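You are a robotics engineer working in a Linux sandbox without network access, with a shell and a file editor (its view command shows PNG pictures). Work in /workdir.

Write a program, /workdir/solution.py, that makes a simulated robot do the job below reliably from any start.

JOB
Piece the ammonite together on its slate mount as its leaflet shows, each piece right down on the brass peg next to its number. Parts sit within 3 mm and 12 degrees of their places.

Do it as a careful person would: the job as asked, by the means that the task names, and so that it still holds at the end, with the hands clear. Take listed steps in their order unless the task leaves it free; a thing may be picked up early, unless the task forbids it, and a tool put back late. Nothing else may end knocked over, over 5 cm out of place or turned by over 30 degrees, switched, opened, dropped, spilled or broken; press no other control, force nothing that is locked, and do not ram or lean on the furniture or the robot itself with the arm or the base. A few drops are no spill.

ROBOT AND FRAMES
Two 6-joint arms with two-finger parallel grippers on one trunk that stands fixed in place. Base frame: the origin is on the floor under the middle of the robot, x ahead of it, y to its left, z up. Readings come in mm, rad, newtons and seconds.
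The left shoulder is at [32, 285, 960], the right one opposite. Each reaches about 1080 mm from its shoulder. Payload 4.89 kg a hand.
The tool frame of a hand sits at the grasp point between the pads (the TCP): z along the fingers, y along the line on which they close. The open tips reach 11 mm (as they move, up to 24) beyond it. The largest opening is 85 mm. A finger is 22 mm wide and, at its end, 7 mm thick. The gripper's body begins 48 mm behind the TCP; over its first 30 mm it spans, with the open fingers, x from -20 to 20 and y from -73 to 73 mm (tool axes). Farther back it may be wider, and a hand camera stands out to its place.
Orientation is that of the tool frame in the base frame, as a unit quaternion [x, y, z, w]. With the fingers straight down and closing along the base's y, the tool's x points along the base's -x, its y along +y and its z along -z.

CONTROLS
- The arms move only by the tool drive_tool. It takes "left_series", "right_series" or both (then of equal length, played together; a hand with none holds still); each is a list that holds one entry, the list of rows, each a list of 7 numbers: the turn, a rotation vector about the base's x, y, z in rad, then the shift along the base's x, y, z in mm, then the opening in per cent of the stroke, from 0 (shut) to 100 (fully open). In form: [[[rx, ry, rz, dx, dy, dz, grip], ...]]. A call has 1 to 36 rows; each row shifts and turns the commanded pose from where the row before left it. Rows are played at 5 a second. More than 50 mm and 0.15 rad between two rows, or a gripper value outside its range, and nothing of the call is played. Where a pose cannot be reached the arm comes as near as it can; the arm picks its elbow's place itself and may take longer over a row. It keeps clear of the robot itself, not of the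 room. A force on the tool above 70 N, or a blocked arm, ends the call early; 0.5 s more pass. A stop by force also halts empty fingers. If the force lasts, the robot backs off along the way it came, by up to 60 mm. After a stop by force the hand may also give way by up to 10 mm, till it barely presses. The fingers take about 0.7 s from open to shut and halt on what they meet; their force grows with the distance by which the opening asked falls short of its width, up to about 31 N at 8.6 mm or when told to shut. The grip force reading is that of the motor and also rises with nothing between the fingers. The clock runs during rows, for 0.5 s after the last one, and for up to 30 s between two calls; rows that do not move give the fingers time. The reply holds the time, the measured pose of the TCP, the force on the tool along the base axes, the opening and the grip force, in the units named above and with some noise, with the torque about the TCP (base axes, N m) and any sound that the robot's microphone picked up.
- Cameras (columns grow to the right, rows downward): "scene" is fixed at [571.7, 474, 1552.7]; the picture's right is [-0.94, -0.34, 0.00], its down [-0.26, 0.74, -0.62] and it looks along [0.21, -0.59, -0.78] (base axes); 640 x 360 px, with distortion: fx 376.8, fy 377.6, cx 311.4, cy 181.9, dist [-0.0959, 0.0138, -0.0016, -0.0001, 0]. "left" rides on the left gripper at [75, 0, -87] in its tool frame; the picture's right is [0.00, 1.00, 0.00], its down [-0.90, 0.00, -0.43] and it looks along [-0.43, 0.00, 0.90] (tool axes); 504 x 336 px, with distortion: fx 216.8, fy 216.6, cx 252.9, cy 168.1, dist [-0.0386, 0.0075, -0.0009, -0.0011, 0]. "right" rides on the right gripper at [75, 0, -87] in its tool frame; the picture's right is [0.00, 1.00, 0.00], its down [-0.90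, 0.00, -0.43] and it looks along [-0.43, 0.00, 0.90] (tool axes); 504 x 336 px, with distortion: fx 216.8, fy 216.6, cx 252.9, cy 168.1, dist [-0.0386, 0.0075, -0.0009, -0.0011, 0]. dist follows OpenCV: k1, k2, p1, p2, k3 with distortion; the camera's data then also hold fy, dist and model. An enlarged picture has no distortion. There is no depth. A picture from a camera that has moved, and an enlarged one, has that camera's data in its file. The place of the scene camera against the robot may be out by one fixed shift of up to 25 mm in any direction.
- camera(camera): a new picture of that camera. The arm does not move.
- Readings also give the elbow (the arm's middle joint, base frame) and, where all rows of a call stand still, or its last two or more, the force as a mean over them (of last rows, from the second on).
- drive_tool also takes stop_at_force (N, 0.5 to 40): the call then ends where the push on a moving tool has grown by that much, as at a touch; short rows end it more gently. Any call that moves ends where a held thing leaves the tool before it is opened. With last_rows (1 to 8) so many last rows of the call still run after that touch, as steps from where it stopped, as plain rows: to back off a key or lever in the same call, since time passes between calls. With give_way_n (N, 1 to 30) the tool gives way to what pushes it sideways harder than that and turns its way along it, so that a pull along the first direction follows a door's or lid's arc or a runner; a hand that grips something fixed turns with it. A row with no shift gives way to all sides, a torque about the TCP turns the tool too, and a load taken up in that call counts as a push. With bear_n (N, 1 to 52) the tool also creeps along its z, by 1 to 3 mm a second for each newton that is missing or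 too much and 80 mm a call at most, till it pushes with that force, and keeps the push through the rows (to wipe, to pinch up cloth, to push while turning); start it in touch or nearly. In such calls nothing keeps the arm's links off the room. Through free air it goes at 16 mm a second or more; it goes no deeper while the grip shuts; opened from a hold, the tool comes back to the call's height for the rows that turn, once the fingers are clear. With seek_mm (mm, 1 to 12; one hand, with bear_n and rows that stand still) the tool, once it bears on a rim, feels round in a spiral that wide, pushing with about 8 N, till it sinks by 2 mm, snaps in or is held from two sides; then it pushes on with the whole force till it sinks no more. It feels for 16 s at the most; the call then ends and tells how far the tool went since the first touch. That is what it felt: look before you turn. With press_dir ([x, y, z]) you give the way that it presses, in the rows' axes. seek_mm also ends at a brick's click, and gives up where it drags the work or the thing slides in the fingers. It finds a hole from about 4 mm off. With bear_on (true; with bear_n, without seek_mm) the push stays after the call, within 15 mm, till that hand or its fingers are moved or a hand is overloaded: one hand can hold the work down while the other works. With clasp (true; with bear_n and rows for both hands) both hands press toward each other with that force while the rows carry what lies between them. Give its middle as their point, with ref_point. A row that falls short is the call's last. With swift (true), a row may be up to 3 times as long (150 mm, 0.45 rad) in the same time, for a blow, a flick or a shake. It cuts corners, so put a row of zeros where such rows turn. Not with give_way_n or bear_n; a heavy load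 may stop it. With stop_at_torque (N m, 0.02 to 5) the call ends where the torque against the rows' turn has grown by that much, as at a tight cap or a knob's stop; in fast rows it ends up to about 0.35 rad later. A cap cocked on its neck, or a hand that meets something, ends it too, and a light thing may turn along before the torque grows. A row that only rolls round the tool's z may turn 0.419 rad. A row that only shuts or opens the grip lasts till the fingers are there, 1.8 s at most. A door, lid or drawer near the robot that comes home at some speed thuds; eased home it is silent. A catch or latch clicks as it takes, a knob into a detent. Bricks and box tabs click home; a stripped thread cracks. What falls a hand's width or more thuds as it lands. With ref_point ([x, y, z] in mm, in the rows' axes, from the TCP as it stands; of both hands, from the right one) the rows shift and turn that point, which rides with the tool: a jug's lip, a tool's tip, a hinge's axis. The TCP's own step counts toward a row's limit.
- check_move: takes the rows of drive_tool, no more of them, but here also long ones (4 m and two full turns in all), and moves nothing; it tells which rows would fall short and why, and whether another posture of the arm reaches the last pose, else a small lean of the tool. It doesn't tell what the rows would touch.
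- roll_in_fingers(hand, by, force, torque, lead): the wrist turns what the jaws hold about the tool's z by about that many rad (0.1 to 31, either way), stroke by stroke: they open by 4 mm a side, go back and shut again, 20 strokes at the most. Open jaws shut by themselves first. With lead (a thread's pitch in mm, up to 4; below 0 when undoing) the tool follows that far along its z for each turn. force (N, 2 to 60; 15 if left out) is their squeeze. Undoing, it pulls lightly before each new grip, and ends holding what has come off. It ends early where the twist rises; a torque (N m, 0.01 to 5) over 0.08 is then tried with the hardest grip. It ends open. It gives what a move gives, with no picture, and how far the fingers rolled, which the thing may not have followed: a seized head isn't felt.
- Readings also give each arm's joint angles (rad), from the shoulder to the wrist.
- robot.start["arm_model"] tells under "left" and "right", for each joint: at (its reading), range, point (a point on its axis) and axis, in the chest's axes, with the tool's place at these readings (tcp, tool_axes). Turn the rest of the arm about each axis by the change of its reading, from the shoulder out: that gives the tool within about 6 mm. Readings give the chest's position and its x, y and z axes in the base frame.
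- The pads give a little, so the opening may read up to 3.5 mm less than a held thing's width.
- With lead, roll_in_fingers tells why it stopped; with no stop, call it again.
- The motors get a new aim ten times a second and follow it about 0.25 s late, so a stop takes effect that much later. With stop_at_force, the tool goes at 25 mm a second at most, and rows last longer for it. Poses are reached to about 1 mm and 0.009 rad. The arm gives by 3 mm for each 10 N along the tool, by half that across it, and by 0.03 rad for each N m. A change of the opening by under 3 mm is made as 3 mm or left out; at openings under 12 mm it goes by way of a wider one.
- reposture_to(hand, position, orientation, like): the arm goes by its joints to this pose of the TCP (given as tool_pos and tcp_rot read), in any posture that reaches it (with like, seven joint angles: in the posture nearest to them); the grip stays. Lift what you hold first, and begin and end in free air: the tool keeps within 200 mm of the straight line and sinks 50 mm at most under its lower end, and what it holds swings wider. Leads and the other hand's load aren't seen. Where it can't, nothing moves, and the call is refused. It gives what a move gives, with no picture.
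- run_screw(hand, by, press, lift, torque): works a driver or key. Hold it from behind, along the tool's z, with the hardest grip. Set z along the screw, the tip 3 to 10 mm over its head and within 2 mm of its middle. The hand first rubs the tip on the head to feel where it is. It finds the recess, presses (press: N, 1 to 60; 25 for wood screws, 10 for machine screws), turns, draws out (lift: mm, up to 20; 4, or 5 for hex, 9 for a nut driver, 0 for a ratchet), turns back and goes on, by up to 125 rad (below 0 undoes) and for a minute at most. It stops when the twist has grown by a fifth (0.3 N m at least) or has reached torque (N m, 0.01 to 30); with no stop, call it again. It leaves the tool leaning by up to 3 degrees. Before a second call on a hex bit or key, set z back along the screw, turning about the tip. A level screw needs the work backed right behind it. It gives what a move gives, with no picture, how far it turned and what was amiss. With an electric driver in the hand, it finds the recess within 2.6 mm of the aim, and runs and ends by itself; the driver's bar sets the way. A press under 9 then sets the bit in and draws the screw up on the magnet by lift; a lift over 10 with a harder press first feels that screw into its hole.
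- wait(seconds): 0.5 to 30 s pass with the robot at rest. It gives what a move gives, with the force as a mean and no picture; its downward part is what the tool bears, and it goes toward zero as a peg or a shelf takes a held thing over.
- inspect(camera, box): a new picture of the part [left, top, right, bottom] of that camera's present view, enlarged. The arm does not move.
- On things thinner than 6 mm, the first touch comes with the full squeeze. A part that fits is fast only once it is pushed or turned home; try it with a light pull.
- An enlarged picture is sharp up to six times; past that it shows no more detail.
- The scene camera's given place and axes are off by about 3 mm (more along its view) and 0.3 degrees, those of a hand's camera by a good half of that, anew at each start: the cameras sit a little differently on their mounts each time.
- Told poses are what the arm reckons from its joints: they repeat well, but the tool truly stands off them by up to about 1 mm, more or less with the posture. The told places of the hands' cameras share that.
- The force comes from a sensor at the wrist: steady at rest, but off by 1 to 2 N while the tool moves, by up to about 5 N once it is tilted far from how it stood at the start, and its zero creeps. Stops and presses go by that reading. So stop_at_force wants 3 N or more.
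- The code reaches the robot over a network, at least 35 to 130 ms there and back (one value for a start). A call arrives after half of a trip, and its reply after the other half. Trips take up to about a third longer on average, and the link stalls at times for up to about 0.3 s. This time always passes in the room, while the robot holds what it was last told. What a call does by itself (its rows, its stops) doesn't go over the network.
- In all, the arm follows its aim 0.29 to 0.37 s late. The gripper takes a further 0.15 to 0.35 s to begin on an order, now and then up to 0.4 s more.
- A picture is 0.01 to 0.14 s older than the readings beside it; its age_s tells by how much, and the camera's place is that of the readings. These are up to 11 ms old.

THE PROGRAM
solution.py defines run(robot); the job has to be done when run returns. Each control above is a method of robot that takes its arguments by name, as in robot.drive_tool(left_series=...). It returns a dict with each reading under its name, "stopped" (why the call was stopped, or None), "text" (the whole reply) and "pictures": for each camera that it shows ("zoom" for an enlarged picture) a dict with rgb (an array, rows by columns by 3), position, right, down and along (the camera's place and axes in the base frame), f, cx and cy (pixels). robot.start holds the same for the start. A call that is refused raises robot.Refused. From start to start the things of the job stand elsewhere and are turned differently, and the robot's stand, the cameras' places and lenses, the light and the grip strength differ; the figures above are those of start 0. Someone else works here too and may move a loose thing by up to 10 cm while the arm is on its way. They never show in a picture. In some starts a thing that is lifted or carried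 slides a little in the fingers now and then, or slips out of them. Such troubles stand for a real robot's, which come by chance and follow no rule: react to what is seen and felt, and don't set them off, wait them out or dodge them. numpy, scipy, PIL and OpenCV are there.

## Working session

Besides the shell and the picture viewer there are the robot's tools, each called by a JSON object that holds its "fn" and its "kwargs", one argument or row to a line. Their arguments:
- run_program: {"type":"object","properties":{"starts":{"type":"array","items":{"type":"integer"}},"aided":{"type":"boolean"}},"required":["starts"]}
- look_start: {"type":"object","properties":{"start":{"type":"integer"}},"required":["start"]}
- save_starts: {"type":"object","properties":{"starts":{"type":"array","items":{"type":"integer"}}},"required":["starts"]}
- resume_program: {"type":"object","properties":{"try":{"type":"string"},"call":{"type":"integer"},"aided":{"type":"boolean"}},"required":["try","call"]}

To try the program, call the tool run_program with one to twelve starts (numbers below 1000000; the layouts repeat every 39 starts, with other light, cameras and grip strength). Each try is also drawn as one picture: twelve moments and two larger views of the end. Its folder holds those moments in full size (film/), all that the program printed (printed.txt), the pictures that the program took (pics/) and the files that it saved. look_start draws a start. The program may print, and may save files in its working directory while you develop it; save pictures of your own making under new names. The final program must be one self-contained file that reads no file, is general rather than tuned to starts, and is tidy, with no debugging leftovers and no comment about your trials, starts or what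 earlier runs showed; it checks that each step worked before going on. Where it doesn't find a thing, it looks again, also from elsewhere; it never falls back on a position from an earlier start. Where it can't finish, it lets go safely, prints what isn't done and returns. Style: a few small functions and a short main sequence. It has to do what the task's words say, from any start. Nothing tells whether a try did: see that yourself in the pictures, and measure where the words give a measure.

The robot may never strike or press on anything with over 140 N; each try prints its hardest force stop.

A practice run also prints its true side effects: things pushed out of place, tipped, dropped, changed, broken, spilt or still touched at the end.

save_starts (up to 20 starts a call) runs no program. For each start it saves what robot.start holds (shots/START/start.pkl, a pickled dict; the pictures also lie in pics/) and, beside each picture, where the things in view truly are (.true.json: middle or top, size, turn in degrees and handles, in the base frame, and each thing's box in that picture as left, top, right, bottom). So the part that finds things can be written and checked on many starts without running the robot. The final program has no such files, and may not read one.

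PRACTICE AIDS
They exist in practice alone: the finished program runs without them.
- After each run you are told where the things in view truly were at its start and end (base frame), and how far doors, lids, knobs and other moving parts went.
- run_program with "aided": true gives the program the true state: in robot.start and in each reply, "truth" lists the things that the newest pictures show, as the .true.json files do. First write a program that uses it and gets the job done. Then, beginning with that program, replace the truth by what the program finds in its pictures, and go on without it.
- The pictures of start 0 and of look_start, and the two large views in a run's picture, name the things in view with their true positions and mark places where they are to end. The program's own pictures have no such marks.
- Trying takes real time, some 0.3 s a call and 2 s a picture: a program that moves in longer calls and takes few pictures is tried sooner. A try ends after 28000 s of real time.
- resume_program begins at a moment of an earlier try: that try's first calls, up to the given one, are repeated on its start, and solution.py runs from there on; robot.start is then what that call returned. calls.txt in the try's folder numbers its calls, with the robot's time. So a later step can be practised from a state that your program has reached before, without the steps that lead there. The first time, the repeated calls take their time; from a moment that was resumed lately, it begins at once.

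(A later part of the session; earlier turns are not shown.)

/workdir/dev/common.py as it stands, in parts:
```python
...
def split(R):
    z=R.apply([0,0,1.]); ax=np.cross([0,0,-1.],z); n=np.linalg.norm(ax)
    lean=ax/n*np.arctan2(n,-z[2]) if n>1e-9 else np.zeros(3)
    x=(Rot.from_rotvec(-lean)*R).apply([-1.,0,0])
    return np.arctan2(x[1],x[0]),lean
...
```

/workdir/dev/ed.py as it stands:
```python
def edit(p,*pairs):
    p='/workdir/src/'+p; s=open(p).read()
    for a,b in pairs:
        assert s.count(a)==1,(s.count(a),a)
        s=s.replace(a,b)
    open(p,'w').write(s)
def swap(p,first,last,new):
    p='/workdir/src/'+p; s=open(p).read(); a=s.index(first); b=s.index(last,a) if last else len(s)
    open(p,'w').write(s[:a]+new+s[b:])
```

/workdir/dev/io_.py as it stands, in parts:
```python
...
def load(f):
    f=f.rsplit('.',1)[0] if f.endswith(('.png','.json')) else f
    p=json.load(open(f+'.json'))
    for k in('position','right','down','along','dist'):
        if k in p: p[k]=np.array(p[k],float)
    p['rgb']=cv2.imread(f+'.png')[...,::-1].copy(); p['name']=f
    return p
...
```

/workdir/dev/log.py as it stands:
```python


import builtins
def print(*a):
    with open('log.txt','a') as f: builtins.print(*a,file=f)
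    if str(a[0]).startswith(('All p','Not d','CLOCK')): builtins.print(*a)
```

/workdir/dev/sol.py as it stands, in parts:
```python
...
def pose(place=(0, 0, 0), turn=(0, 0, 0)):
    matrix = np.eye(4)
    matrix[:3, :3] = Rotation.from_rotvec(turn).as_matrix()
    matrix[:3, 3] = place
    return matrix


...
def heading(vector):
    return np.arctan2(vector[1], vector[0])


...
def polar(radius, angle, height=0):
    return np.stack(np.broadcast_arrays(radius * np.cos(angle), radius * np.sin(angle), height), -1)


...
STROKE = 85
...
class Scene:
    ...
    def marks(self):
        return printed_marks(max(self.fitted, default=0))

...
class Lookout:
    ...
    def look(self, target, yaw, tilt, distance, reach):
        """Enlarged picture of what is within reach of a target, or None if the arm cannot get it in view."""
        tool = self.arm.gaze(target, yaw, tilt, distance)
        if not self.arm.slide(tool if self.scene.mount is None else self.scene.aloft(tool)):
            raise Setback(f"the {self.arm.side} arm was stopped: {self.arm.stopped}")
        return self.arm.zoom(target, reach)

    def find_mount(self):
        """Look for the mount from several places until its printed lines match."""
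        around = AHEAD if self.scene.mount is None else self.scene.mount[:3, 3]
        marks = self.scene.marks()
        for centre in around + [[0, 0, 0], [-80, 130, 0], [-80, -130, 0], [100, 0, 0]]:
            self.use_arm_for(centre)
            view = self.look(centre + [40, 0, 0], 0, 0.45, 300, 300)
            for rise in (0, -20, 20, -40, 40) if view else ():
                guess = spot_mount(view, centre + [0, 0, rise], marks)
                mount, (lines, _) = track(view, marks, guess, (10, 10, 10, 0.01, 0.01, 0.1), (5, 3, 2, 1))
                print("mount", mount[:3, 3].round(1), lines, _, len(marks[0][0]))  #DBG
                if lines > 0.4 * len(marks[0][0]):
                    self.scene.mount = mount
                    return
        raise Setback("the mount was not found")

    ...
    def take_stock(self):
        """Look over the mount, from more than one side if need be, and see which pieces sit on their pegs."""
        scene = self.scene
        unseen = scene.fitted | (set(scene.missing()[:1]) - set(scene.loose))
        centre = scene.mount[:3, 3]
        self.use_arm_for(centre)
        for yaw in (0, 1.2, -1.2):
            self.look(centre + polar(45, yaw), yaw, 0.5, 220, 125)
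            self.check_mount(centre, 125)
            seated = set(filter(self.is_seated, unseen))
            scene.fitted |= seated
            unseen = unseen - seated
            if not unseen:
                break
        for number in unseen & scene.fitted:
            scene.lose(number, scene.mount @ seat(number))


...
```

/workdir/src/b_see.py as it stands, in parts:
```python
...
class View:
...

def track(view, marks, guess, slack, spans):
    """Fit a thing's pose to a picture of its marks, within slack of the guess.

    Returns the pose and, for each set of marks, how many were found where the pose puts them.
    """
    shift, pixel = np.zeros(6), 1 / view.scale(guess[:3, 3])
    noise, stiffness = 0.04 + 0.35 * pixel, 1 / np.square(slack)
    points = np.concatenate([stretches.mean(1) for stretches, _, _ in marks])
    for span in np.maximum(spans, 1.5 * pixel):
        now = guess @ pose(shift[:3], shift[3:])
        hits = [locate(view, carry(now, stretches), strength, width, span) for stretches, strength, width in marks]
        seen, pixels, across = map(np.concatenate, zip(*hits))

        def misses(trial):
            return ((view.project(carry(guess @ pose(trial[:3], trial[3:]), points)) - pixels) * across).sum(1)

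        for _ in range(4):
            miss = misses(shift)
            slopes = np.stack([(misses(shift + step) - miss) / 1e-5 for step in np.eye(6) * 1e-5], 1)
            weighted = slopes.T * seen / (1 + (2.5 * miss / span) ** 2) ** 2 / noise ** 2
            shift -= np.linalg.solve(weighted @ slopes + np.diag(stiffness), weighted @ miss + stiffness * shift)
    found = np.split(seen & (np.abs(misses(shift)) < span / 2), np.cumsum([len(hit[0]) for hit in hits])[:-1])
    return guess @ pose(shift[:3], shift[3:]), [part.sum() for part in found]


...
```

View /tmp/m.png

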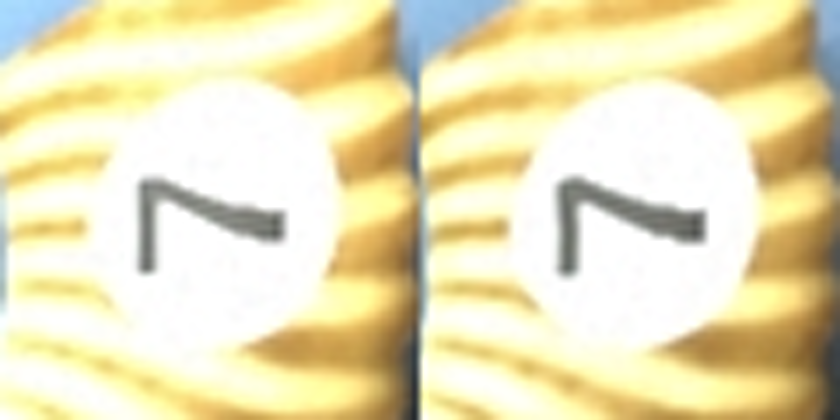

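```bash
cd /workdir/dev && python - <<'EOF'
from ed import *
edit('b_see.py',
('''    found = np.split(seen & (np.abs(misses(shift)) < span / 2), np.cumsum([len(hit[0]) for hit in hits])[:-1])
    return guess @ pose(shift[:3], shift[3:]), [part.sum() for part in found]
''','''    parts = np.split(misses(shift)[seen], np.cumsum([hit[0].sum() for hit in hits])[:-1])
    return guess @ pose(shift[:3], shift[3:]), [count_fitting(part, span / 2) for part in parts]
'''),
('''def track(view, marks, guess, slack, spans):''','''def count_fitting(misses, tolerance):
    """How many edges lie where they should; glare makes the bright side of each spread a little."""
    spread = np.clip(np.median(misses), 0, 0.3) if len(misses) else 0
    return np.count_nonzero(np.abs(misses - spread) < tolerance)


def track(view, marks, guess, slack, spans):'''))
edit('e_look.py',
('''        for yaw in (0, 1.2, -1.2):
            self.look(centre + polar(45, yaw), yaw, 0.5, 220, 125)
''','''        self.arm.opening = STROKE
        for yaw in heading(centre - self.arm.root) + np.array([2.1, -2.1, 0]):
            self.look(centre + polar(45, yaw), yaw, 0.3, 250, 125)
'''),
('''                mount, (lines, _) = track(view, marks, guess, (10, 10, 10, 0.01, 0.01, 0.1), (5, 3, 2, 1))
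                print("mount", mount[:3, 3].round(1), lines, _, len(marks[0][0]))  #DBG
                if lines > 0.4 * len(marks[0][0]):
''','''                mount, found = track(view, marks, guess, (10, 10, 10, 0.01, 0.01, 0.1), (5, 3, 2, 1))
                print("mount", mount[:3, 3].round(1), found, [len(m[0]) for m in marks])  #DBG
                if sum(found) > 0.4 * sum(len(stretches) for stretches, _, _ in marks):
'''))
EOF
cd /workdir; bash dev/build.sh dev/log.py; export OMP_NUM_THREADS=1 OPENBLAS_NUM_THREADS=1; grep -h "^mount" runs/01[5-8]*/log.txt
(python dev/t18.py /tmp/rA.pkl runs/015_start16 runs/015_start23 runs/014_start0 runs/018_start17 &  python dev/t18.py /tmp/rB.pkl runs/015_start5 runs/015_start7 runs/014_start10 runs/014_start3 runs/017_start11; wait)
cd dev; python - <<'EOF'
from sol import *
import pickle,collections
rows=pickle.load(open('/tmp/rA.pkl','rb'))+pickle.load(open('/tmp/rB.pkl','rb'))
t=np.array([r[4] for r in rows if r[3]]); print(len(t),np.sort(t)[:25])
print(sorted((int(r[5]),r[2],int(np.nanmin(r[8][1]))) for r in rows if r[3])[:15])
G=collections.defaultdict(list)
for r in rows: G[r[0],r[1]].append(r)
score=lambda r:r[4]+r[5]/80
m=[]
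for key,rs in G.items():
    rs=[r for r in rs if r[4]>.85 and (r[5]>16 or np.nanmin(r[8][1])>205)]
    for t in rs:
        if t[3]:
            for f in rs:
                if not f[3] and norm(f[7]-t[7])<14: m.append((round(float(score(t)-score(f)),2),t[2],f[2]))
    for f in rs:
        if not f[3] and not any(t[3] and norm(f[7]-t[7])<14 for t in rs): print('lone false',f[:8])
print(sorted(m)[:12])
EOF
```

```text
mount [887.6 -26.4 757.2] 489 203 542
mount [851.6  75.9 754.8] 503 222 542
mount [849.9  75.6 756.9] 50 179 52
mount [902.2  77.9 757.9] 464 240 542
mount [839.9 -14.7 758.8] 499 189 542
mount [887.6 -26.4 757.2] 489 203 542
mount [888.2 -29.4 757. ] 501 211 542
mount [802.9  62.2 756. ] 508 238 542
mount [888.3 -29.4 757. ] 505 210 542
mount [859.9 -42.5 756.2] 474 162 542
mount [893.2  35.9 757.6] 499 220 542
mount [768.5  16.  757.4] 497 239 542
mount [902.2  77.9 757.9] 464 240 542
167 [0.73 0.8  0.82 0.85 0.85 0.89 0.93 0.96 0.96 0.97 0.97 0.97 0.97 0.97
 0.97 0.97 0.98 0.98 0.98 0.98 0.98 0.99 0.99 0.99 0.99]
[(0, 9, 250), (9, 3, 249), (10, 3, 224), (10, 9, 242), (16, 9, 245), (17, 6, 248), (19, 3, 248), (19, 6, 246), (21, 3, 194), (21, 6, 247), (21, 9, 250), (21, 9, 251), (22, 9, 222), (23, 3, 242), (26, 12, 224)]
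lone false ('start17', '106', 1, np.False_, np.float64(1.0), np.int64(36), [], array([ 752., -160.,  741.]))
lone false ('_start5', '118', 1, np.False_, np.float64(1.0), np.int64(40), [], array([ 755., -149.,  741.]))
lone false ('_start3', '049', 10, np.False_, np.float64(0.88), np.int64(40), [13], array([1021., -150.,  743.]))
[(0.07, 9, 6), (0.08, 13, 12), (0.09, 13, 10), (0.09, 13, 12), (0.09, 13, 12), (0.1, 13, 10), (0.1, 13, 12), (0.11, 13, 12), (0.12, 13, 10), (0.12, 13, 10), (0.12, 13, 10), (0.12, 13, 10)]
```

```bash
cd /workdir; ls; ls src dev; wc -l src/*.py solution.py; cat dev/build.sh
```

```text
dev
pics
runs
shots
solution.py
src
start0
dev:
brief.sh
build.sh
common.py
ed.py
fitlabel.py
fitlabel2.py
fitmount.py
fitpiece.py
glyph.pkl
glyph.py
glyph2.py
glyphs.txt
io_.py
label.pkl
log.py
mont.py
mount.pkl
piece.pkl
piece2.pkl
piece3.pkl
reach.py
shots
slab.png
sol.py
src_v1
stat.py
strays.pkl
t1.py
t10.py
t11.py
t12.py
t13.py
t14.py
t15.py
t16.py
t17.py
t18.py
t19.py
t2.py
t20.py
t21.py
t22.py
t23.py
t24.py
t25.py
t3.py
t4.py
t5.py
t6.py
t7.py
t8.py
t9.py
x_drop.py
x_grip.py
x_survey.py

src:
a_kit.py
b_see.py
b_stray.py
c_arm.py
d_plan.py
e_look.py
f_job.py
   181 src/a_kit.py
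   235 src/b_see.py
    65 src/b_stray.py
   130 src/c_arm.py
   340 src/d_plan.py
   175 src/e_look.py
   210 src/f_job.py
  1365 solution.py
  2701 total
cd /workdir
python - "$@" <<'PY'
import glob,sys
t=''.join(open(f).read() for f in sorted(glob.glob('src/[a-z]_*.py')))
t=t.replace('#GLYPHS\n',open('dev/glyphs.txt').read())
open('dev/sol.py','w').write(t)
a=sys.argv[1:]
if a[:1]==['final']:
    t=''.join(l for l in t.splitlines(True) if not l.rstrip().endswith('#DBG')); a=[]
open('solution.py','w').write(t+''.join(open(f).read() for f in a))
PY
```

```bash
cd /workdir; bash dev/build.sh final; sed -n 1,420p solution.py | cut -c1-220
```

```text
"""Piece the ammonite together on its slate mount.

Lengths are in mm and angles in rad. A pose is a 4 x 4 matrix. The mount's frame has its origin on the
slate under the middle of the spiral. A piece's frame has its origin in the middle of its underside,
where the slot for the peg is, with x pointing away from the middle of the spiral.
"""
from collections import Counter, namedtuple
from functools import lru_cache
from itertools import islice, product

import cv2
import numpy as np
from numpy.linalg import inv, norm
from scipy.ndimage import gaussian_filter1d, map_coordinates
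from scipy.optimize import least_squares, minimize
from scipy.sparse.csgraph import dijkstra
from scipy.spatial import ConvexHull
from scipy.spatial.transform import Rotation

# The kit: where the spiral is cut, and the numbers in the leaflet's order.
CUTS = np.radians([156, 208, 250, 300, 338, 384, 418, 461, 493, 534, 564, 602, 630, 665, 695])
NUMBERS = range(1, len(CUTS))
SLATE_CORNERS = np.array([[-117, -125, 0], [133, -125, 0], [133, 95, 0], [-117, 95, 0]], float)
SLATE_THICKNESS = 18
PEG_HEIGHT = 7
# How far outside the spiral the slate's outer numbers are printed.
NUMBER_GAPS = {5: 4.85, 6: 4.85, 7: 4.85, 8: 4.85, 9: 5.85, 10: 5.4, 11: 6.3, 12: 5.8, 13: 5.9, 14: 5.7}

# Outlines of the printed figures as "right,down" corners; a label's radius is 200.
FIGURES = {
    "0": "28,-128 56,-112 75,-81 85,-30 84,33 71,80 48,111 11,126 -27,123 -57,106 -79,71 -87,29 -87,-39 "
         "-75,-89 -51,-120 -15,-131 / -15,-91 -28,-81 -36,-60 -38,-26 -37,46 -26,78 -7,88 13,84 24,72 32,47 "
         "36,-2 31,-65 22,-84 8,-92",
    "1": "28,85 84,86 84,120 -81,120 -82,86 -21,85 -20,71 -20,-86 -79,-48 -78,-85 -19,-125 27,-126",
    "2": "-15,-127 26,-125 56,-110 74,-87 79,-51 68,-18 50,3 -15,58 -34,81 82,81 82,120 -89,120 -89,84 -55,38 "
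         "15,-23 30,-52 25,-79 3,-90 -26,-84 -40,-53 -88,-57 -78,-89 -61,-109 -42,-121",
    "3": "22,-125 48,-115 67,-96 76,-68 74,-47 66,-30 53,-17 27,-6 54,4 74,21 81,43 79,73 68,96 47,112 7,122 "
         "-34,119 -65,105 -83,83 -92,54 -46,49 -33,75 -12,84 15,82 32,64 33,39 22,24 7,17 -30,14 -30,-22 4,-24 "
         "23,-37 29,-59 22,-78 8,-87 -13,-89 -32,-81 -42,-59 -88,-62 -81,-87 -64,-108 -45,-120 -20,-127",
    "4": "62,-126 62,34 94,34 96,71 63,72 62,121 15,121 15,72 -97,72 -98,34 7,-126 / -57,34 15,34 16,-77",
    "5": "72,-126 72,-90 -31,-90 -35,-32 -7,-44 30,-44 63,-27 82,1 86,34 82,69 67,95 41,113 5,122 -34,119 "
         "-64,105 -83,82 -90,57 -44,53 -27,79 4,84 27,71 36,49 34,17 23,1 7,-6 -18,-5 -38,10 -83,10 -75,-126",
    "6": "47,-116 64,-100 78,-72 36,-65 20,-87 0,-90 -18,-82 -34,-57 -39,-12 -13,-31 11,-37 36,-34 55,-25 "
         "72,-8 81,14 83,58 71,89 48,112 18,120 -18,120 -51,104 -72,74 -83,28 -82,-35 -70,-80 -51,-107 "
         "-24,-122 16,-126 / -20,4 -33,19 -35,48 -23,74 -7,84 8,84 23,78 35,60 36,26 22,2 -2,-3",
    "7": "83,-126 82,-87 35,-11 9,52 -1,121 -50,120 -45,77 -27,17 37,-87 -85,-87 -86,-126",
    "8": "24,-125 55,-113 72,-93 78,-65 75,-45 63,-23 37,-9 61,2 78,21 83,45 81,73 68,97 48,112 9,122 -34,119 "
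         "-62,107 -82,87 -89,60 -88,35 -80,16 -64,0 -42,-8 -64,-19 -78,-36 -84,-56 -80,-89 -58,-114 -24,-127 / "
         "-33,19 -41,36 -39,65 -29,81 -13,88 12,87 27,77 34,58 31,24 14,9 -17,9 / -28,-86 -35,-70 -33,-38 "
         "-12,-24 12,-26 27,-43 28,-77 12,-93 -14,-93",
    "9": "45,-115 64,-93 79,-59 84,6 74,64 54,98 24,117 -15,121 -44,113 -61,102 -73,85 -79,65 -37,58 -27,78 "
         "-12,85 12,81 30,60 39,8 18,26 -8,35 -32,34 -52,25 -69,9 -81,-15 -84,-53 -77,-84 -58,-110 -29,-123 "
         "9,-126 / -22,-84 -31,-73 -37,-57 -37,-35 -33,-19 -21,-3 2,2 26,-11 35,-36 30,-66 20,-82 9,-88 -7,-90",
    ".": "18,66 19,117 -29,117 -29,66",
}


# ---------------------------------------------------------------- poses

def pose(place=(0, 0, 0), turn=(0, 0, 0)):
    matrix = np.eye(4)
    matrix[:3, :3] = Rotation.from_rotvec(turn).as_matrix()
    matrix[:3, 3] = place
    return matrix


def spin(angle):
    return pose(turn=(0, 0, angle))


def raised(frame, height):
    return pose((0, 0, height)) @ frame


def backed(tool, distance):
    return tool @ pose((0, 0, -distance))


def carry(frame, points):
    return np.asarray(points, float) @ frame[:3, :3].T + frame[:3, 3]


def turn_of(frame):
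    return Rotation.from_matrix(frame[:3, :3]).as_rotvec()


def heading(vector):
    return np.arctan2(vector[1], vector[0])


def lean_of(frame, axis=1):
    """The turn that tilts a frame's z away from straight up (axis 1) or straight down (axis -1)."""
    hinge = np.cross([0, 0, axis], frame[:3, 2])
    return hinge / max(norm(hinge), 1e-9) * np.arctan2(norm(hinge), axis * frame[2, 2])


def apart(one, other):
    """Distance and angle between two poses."""
    return norm((one - other)[:3, 3]), norm(turn_of(one @ inv(other)))


def wrap(angle):
    return (angle + np.pi) % (2 * np.pi) - np.pi


# ---------------------------------------------------------------- the kit's shape

def whorl(angle):
    """Outer radius of the shell; the inner one is half of it."""
    return 108 * 2 ** ((angle - CUTS[-1]) / (2 * np.pi))


def polar(radius, angle, height=0):
    return np.stack(np.broadcast_arrays(radius * np.cos(angle), radius * np.sin(angle), height), -1)


def shell(angle, across):
    """Point on the shell's back; across runs from -1 at the inner wall to 1 at the outer one."""
    radius = whorl(angle)
    dome = 0.36 + 0.64 * (1 - np.abs(across) ** 2.8) ** (1 / 2.8)
    return polar(0.75 * radius + across * (radius / 4 - 0.66), angle, (6.35 + 0.3116 * radius) * dome)


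def middle(number):
    return (CUTS[number - 1] + CUTS[number]) / 2


def height(number):
    return shell(middle(number), 0)[2]


@lru_cache(None)
def seat(number):
    """Pose of a piece on the mount."""
    return spin(middle(number)) @ pose((0.75 * whorl(middle(number)), 0, 0))


def centre_of(number):
    return np.array([0, 0, 0.43 * height(number)])


def shell_points(first, last, count):
    """Points all through the shell between two angles."""
    back = shell(np.linspace(first, last, count)[:, None], np.sin(np.linspace(-np.pi / 2, np.pi / 2, 17)))
    return np.vstack([back.reshape(-1, 3) * [1, 1, share] for share in (0, 0.5, 1)])


@lru_cache(None)
def solid(number):
    """Points all through a piece."""
    return carry(inv(seat(number)), shell_points(CUTS[number - 1] + 0.012, CUTS[number] - 0.012, 17))


def block(xs, ys, zs):
    return np.array(list(product(xs, ys, zs)), float)


CORE = shell_points(CUTS[0] - 2 * np.pi, CUTS[0], 60) * [1, 1, 0.62]
PEG = block((-6, 0, 6), (-2, 2), (0, PEG_HEIGHT))


def in_shell(points, first, last, margin, flatten=1.0):
    """Whether any of these points of the mount's frame is within margin of the shell between two angles."""
    radius, centre = np.hypot(points[:, 0], points[:, 1]) + 1e-6, (first + last) / 2
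    angle = centre + wrap(np.arctan2(points[:, 1], points[:, 0]) - centre)
    across = (np.abs(radius - 0.75 * whorl(angle)) - margin) / (whorl(angle) / 4 - 0.66)
    over = (across < 1) & (np.abs(angle - centre) < (last - first) / 2 + margin / radius)
    return (points[over, 2] < shell(angle[over], across[over].clip(0, 1))[:, 2] * flatten + margin).any()


def over_slate(points, margin):
    return ((points[:, :2] > SLATE_CORNERS[0, :2] - margin) & (points[:, :2] < SLATE_CORNERS[2, :2] + margin)).all(1)


def label_radius(number):
    return min(0.161 * whorl(middle(number)), 9.05)


def on_label(number, spots):
    """Points of a piece under these (right, down) spots of its label."""
    radius, size = whorl(middle(number)), label_radius(number)
    angle = middle(number) + spots[..., 0] * size / (0.75 * radius)
    across = spots[..., 1] * size / (1 + 2.75 / radius) / (radius / 4 - 0.66)
    return carry(inv(seat(number)), shell(angle, across.clip(-1, 1)))


def numeral(number):
    """Outlines of a printed number, in label radii."""
    text = f"{number}." if number in (6, 9) else str(number)
    widths = np.array([100 if figure == "." else 200 for figure in text])
    centres = np.cumsum(widths) - widths / 2 - widths.sum() / 2
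    scale = (0.714 if number > 9 else 1) / 200
    return [(np.array([corner.split(",") for corner in outline.split()], float) + [centre, 0]) * scale
            for figure, centre in zip(text, centres) for outline in FIGURES[figure].split("/")]


def dashes(lines, spacing, closed=False):
    """Cut lines into short stretches, each given by its two ends."""
    found = []
    for line in lines:
        for start, end in zip(line, np.roll(line, -1, 0) if closed else line[1:]):
            count = max(1, round(norm(end - start) / spacing))
            found += [start + np.outer([i + 0.45, i + 0.55], end - start) / count for i in range(count)]
    return np.array(found)


# ---------------------------------------------------------------- pictures

class View:
    """A picture and the pose of its camera."""

    def __init__(self, picture, correction=np.eye(4)):
        axes = np.stack([picture[axis] for axis in ("right", "down", "along")], 1)
        self.told = pose(picture["position"], Rotation.from_matrix(axes).as_rotvec())
        self.camera = self.told @ correction
        self.rgb = picture["rgb"].astype(np.float32)
        self.focal = np.array([picture["f"], picture.get("fy", picture["f"])])
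        self.centre = np.array([picture["cx"], picture["cy"]])
        self.lens = picture.get("dist", np.zeros(5))

    def project(self, points):
        seen = carry(inv(self.camera), points)
        x, y = (np.clip(seen[..., i] / np.maximum(seen[..., 2], 1e-3), -2, 2) for i in (0, 1))
        k1, k2, p1, p2, k3 = self.lens
        r2 = x * x + y * y
        bulge = 1 + r2 * (k1 + r2 * (k2 + r2 * k3))
        bent = [x * bulge + 2 * p1 * x * y + p2 * (r2 + 2 * x * x),
                y * bulge + 2 * p2 * x * y + p1 * (r2 + 2 * y * y)]
        return np.stack(bent, -1) * self.focal + self.centre

    def scale(self, point):
        """Pixels per mm at a point."""
        return self.focal[0] / max(carry(inv(self.camera), point)[2], 1)

    def colours(self, pixels):
        """The colours on a grid of pixels, NaN outside the picture."""
        return cv2.remap(self.rgb, pixels.astype(np.float32), None, cv2.INTER_LINEAR,
                         borderValue=(np.nan,) * 3)

    def flattened(self, frame, reach, step):
        """Points and brightness of a square in a frame's x-y plane; rows run along x, columns along y."""
        axis = np.arange(-reach, reach + step / 2, step)
        points = np.stack(np.broadcast_arrays(axis[:, None], axis, 0), -1)
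        return points, np.nan_to_num(self.colours(self.project(carry(frame, points))).min(2), nan=255)


def ink_edge(colours, blur):
    """Strength of a step from dark to bright along each row."""
    return gaussian_filter1d(colours.min(2), blur, order=1) * blur * 2.5


def any_edge(colours, blur):
    return norm(gaussian_filter1d(colours, blur, axis=1, order=1), axis=2) * blur * 2.5


def white_line(colours, blur):
    smooth, side = gaussian_filter1d(colours.min(2), blur), int(4 * blur)
    flanks = np.array([np.roll(smooth, side, 1), np.roll(smooth, -side, 1)])
    return np.where(smooth - flanks.max(0) > 10, smooth - flanks.mean(0), 0)


def locate(view, stretches, strength, width, span):
    """Search span mm to either side of each stretch: is it seen, at which pixel, and across what."""
    ends, scale = view.project(stretches), view.scale(stretches.mean((0, 1)))
    along = ends[:, 1] - ends[:, 0]
    across = along[:, ::-1] * [1, -1] / (norm(along, axis=1, keepdims=True) + 1e-9)
    blur = max(1.2, 2 * width * scale)
    rim, count = int(5 * blur), max(3, int(2 * span * scale))
    offsets = np.arange(-count - rim, count + rim + 1) / 2
    colours = view.colours(ends.mean(1)[:, None] + offsets[:, None] * across[:, None])
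    score = np.nan_to_num(strength(colours, blur))[:, rim:-rim]
    peak = score[:, 1:-1].argmax(1) + 1
    before, top, after = (score[np.arange(len(score)), peak + i] for i in (-1, 0, 1))
    offset = offsets[peak + rim] + (before - after) / (4 * np.minimum(before - 2 * top + after, -1e-6))
    seen = (top > 11) & (top >= np.maximum(before, after)) & np.isfinite(colours).all((1, 2))
    return seen, ends.mean(1) + offset[:, None] * across, across / scale


def count_fitting(misses, tolerance):
    """How many edges lie where they should; glare makes the bright side of each spread a little."""
    spread = np.clip(np.median(misses), 0, 0.3) if len(misses) else 0
    return np.count_nonzero(np.abs(misses - spread) < tolerance)


def track(view, marks, guess, slack, spans):
    """Fit a thing's pose to a picture of its marks, within slack of the guess.

    Returns the pose and, for each set of marks, how many were found where the pose puts them.
    """
    shift, pixel = np.zeros(6), 1 / view.scale(guess[:3, 3])
    noise, stiffness = 0.04 + 0.35 * pixel, 1 / np.square(slack)
    points = np.concatenate([stretches.mean(1) for stretches, _, _ in marks])
    for span in np.maximum(spans, 1.5 * pixel):
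        now = guess @ pose(shift[:3], shift[3:])
        hits = [locate(view, carry(now, stretches), strength, width, span) for stretches, strength, width in marks]
        seen, pixels, across = map(np.concatenate, zip(*hits))

        def misses(trial):
            return ((view.project(carry(guess @ pose(trial[:3], trial[3:]), points)) - pixels) * across).sum(1)

        for _ in range(4):
            miss = misses(shift)
            slopes = np.stack([(misses(shift + step) - miss) / 1e-5 for step in np.eye(6) * 1e-5], 1)
            weighted = slopes.T * seen / (1 + (2.5 * miss / span) ** 2) ** 2 / noise ** 2
            shift -= np.linalg.solve(weighted @ slopes + np.diag(stiffness), weighted @ miss + stiffness * shift)
    parts = np.split(misses(shift)[seen], np.cumsum([hit[0].sum() for hit in hits])[:-1])
    return guess @ pose(shift[:3], shift[3:]), [count_fitting(part, span / 2) for part in parts]


# ---------------------------------------------------------------- finding the mount

@lru_cache(None)
def printed_marks(covered):
    """Stretches of the white lines and numbers that this many pieces leave bare on the slate."""
    angles = np.arange(CUTS[covered] + 0.05, CUTS[-1], 0.03)
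    lines = [polar(whorl(angles) - 0.5, angles)]
    lines += [polar(whorl(cut) * np.array([0.55, 0.96]), cut) for cut in CUTS[min(covered + 1, 14):]]
    figures = [np.c_[outline[::-1] * [1, -1] * (6.3 if number > 9 else 5.8), np.zeros(len(outline))]
               + polar(whorl(middle(number)) + gap, middle(number))
               for number, gap in NUMBER_GAPS.items() for outline in numeral(number)]
    return [(dashes(lines, 2), white_line, 0.25), (dashes(figures, 2, closed=True), ink_edge, 0.15)]


def spot_mount(view, centre, marks):
    """Rough pose of the mount within 300 mm of centre, whose height is taken for that of the slate."""
    step, size = 1.5, 80
    points, grey = view.flattened(pose(centre), 420, step)
    ridges = cv2.morphologyEx(grey, cv2.MORPH_TOPHAT, np.ones((5, 5)))
    ridges = cv2.GaussianBlur(np.minimum(ridges, 40), (0, 0), 1.2)
    spots = np.concatenate([stretches[:, 0] for stretches, _, _ in marks])
    best = (-np.inf, None)
    for angle in np.radians(np.arange(0, 360, 2)):
        pattern = np.zeros((2 * size + 1, 2 * size + 1), np.float32)
        pattern[tuple(np.round(carry(spin(angle), spots)[:, :2] / step + size).astype(int).T)] = 1
        pattern = cv2.GaussianBlur(pattern, (0, 0), 1) - cv2.GaussianBlur(pattern, (0, 0), 3)
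        _, score, _, (column, row) = cv2.minMaxLoc(cv2.matchTemplate(ridges, pattern, cv2.TM_CCORR))
        if score > best[0]:
            best = (score, pose(centre + points[row + size, column + size], (0, 0, angle)))
    return best[1]


def calibrate(views, mounts):
    """How a hand's camera truly sits, and the mount's pose, from its fits in views from several sides."""
    def misfit(trial):
        correction, mount = pose(trial[:3], trial[3:6]), mounts[0] @ pose(trial[6:9], trial[9:])
        gaps = [inv(mount) @ view.told @ correction @ inv(view.camera) @ seen for view, seen in zip(views, mounts)]
        return np.r_[np.ravel([[*gap[:3, 3], *150 * turn_of(gap)] for gap in gaps]),
                     trial[:3] / 10, trial[3:6] * 50, lean_of(mount) * 300]

    best = least_squares(misfit, np.zeros(12), x_scale=np.repeat([1, 0.01, 1, 0.01], 3), loss="soft_l1").x
    return pose(best[:3], best[3:6]), mounts[0] @ pose(best[6:9], best[9:])


# ---------------------------------------------------------------- finding the pieces

LABEL_DISC = (np.hypot(*np.mgrid[-12:13, -12:13]) < 11).astype(np.float32)
PIECE_SLACK = (10, 10, 1.5, 0.03, 0.03, 0.3)


@lru_cache(None)
def label_patterns(number):
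    """The label's picture, 12 pixels to its radius, at every 10 degrees that the piece may be turned."""
    drawing = np.zeros((125, 125), np.float32)
    cv2.fillPoly(drawing, [np.round(outline * 60 + 62).astype(np.int32) for outline in numeral(number)], 1)
    patterns = []
    for degrees in range(0, 360, 10):
        turned = cv2.warpAffine(drawing, cv2.getRotationMatrix2D((62, 62), degrees, 1), (125, 125))
        pattern = cv2.GaussianBlur(turned, (0, 0), 3.5)[2::5, 2::5]
        pattern = (pattern - pattern[LABEL_DISC > 0].mean()) * LABEL_DISC
        patterns.append(pattern / norm(pattern))
    return patterns


def spot_labels(view, number, frame, reach):
    """Rough poses, in a frame's x-y plane and within reach of its origin, at which a piece's label matches."""
    size = label_radius(number)
    points, grey = view.flattened(frame @ pose((0, 0, height(number))), reach + size, size / 12.5)
    paper = cv2.morphologyEx(grey, cv2.MORPH_CLOSE, np.ones((7, 7)))
    ink = cv2.GaussianBlur((paper - grey) / (paper + 20), (0, 0), 0.7)
    total, squares = (cv2.matchTemplate(image, LABEL_DISC, cv2.TM_CCORR) for image in (ink, ink ** 2))
    spread = np.sqrt(np.maximum(squares - total ** 2 / LABEL_DISC.sum(), 0.05 ** 2 * LABEL_DISC.sum()))
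    scores = np.array([cv2.matchTemplate(ink, pattern, cv2.TM_CCORR) for pattern in label_patterns(number)])
    best = scores.max(0) / spread
    peaks = np.argwhere((best > 0.6) & (best == cv2.dilate(best, np.ones((25, 25)))))
    guesses = []
    for row, column in sorted(peaks, key=lambda peak: -best[tuple(peak)])[:4]:
        score = scores[:, row, column]
        guesses += [frame @ pose(points[row + 12, column + 12], (0, 0, np.radians(10 * turn)))
                    for turn in (score.argmax(), score.argmax() - 18) if score[turn] > 0.8 * score.max()]
    return guesses


@lru_cache(None)
def piece_marks(number, end=None):
    """Stretches of a piece's number and label and, if asked for, of the foot of one of its two ends."""
    rim = polar(1, np.linspace(2 * np.pi, 0, 41))[:, :2]
    marks = [(on_label(number, dashes(numeral(number), 0.08, closed=True)), ink_edge, 0.12),
             (on_label(number, dashes([rim], 1)), ink_edge, 0.12)]
    if end is not None:
        cut = CUTS[number - 1 + end]
        foot = polar(whorl(cut) * np.array([0.56, 0.92]), cut) + polar(0.69 - 1.38 * end, cut + np.pi / 2)
        marks.append((carry(inv(seat(number)), dashes([foot], 1)), any_edge, 0.15))
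    return marks


def in_glare(view, number, piece):
    """Whether a label is so bright all round that its edge may not show on pale stone."""
    margin = on_label(number, polar(0.9, np.linspace(0, 2 * np.pi, 60))[None, :, :2])
    return view.colours(view.project(carry(piece, margin))).min() > 205


def read_labels(view, frame, reach, numbers=NUMBERS):
    """Poses, by number, of the pieces that stand about in a frame's x-y plane within reach of its origin."""
    fits = []
    for number in numbers:
        marks = piece_marks(number)
        for guess in spot_labels(view, number, frame, reach + 10):
            piece, (ink, rim) = track(view, marks, guess, PIECE_SLACK, (1.5, 1, 0.6, 0.5))
            legible, edged = ink / len(marks[0][0]), rim / len(marks[1][0])
            if legible > 0.85 and (edged > 0.4 or in_glare(view, number, piece)):
```

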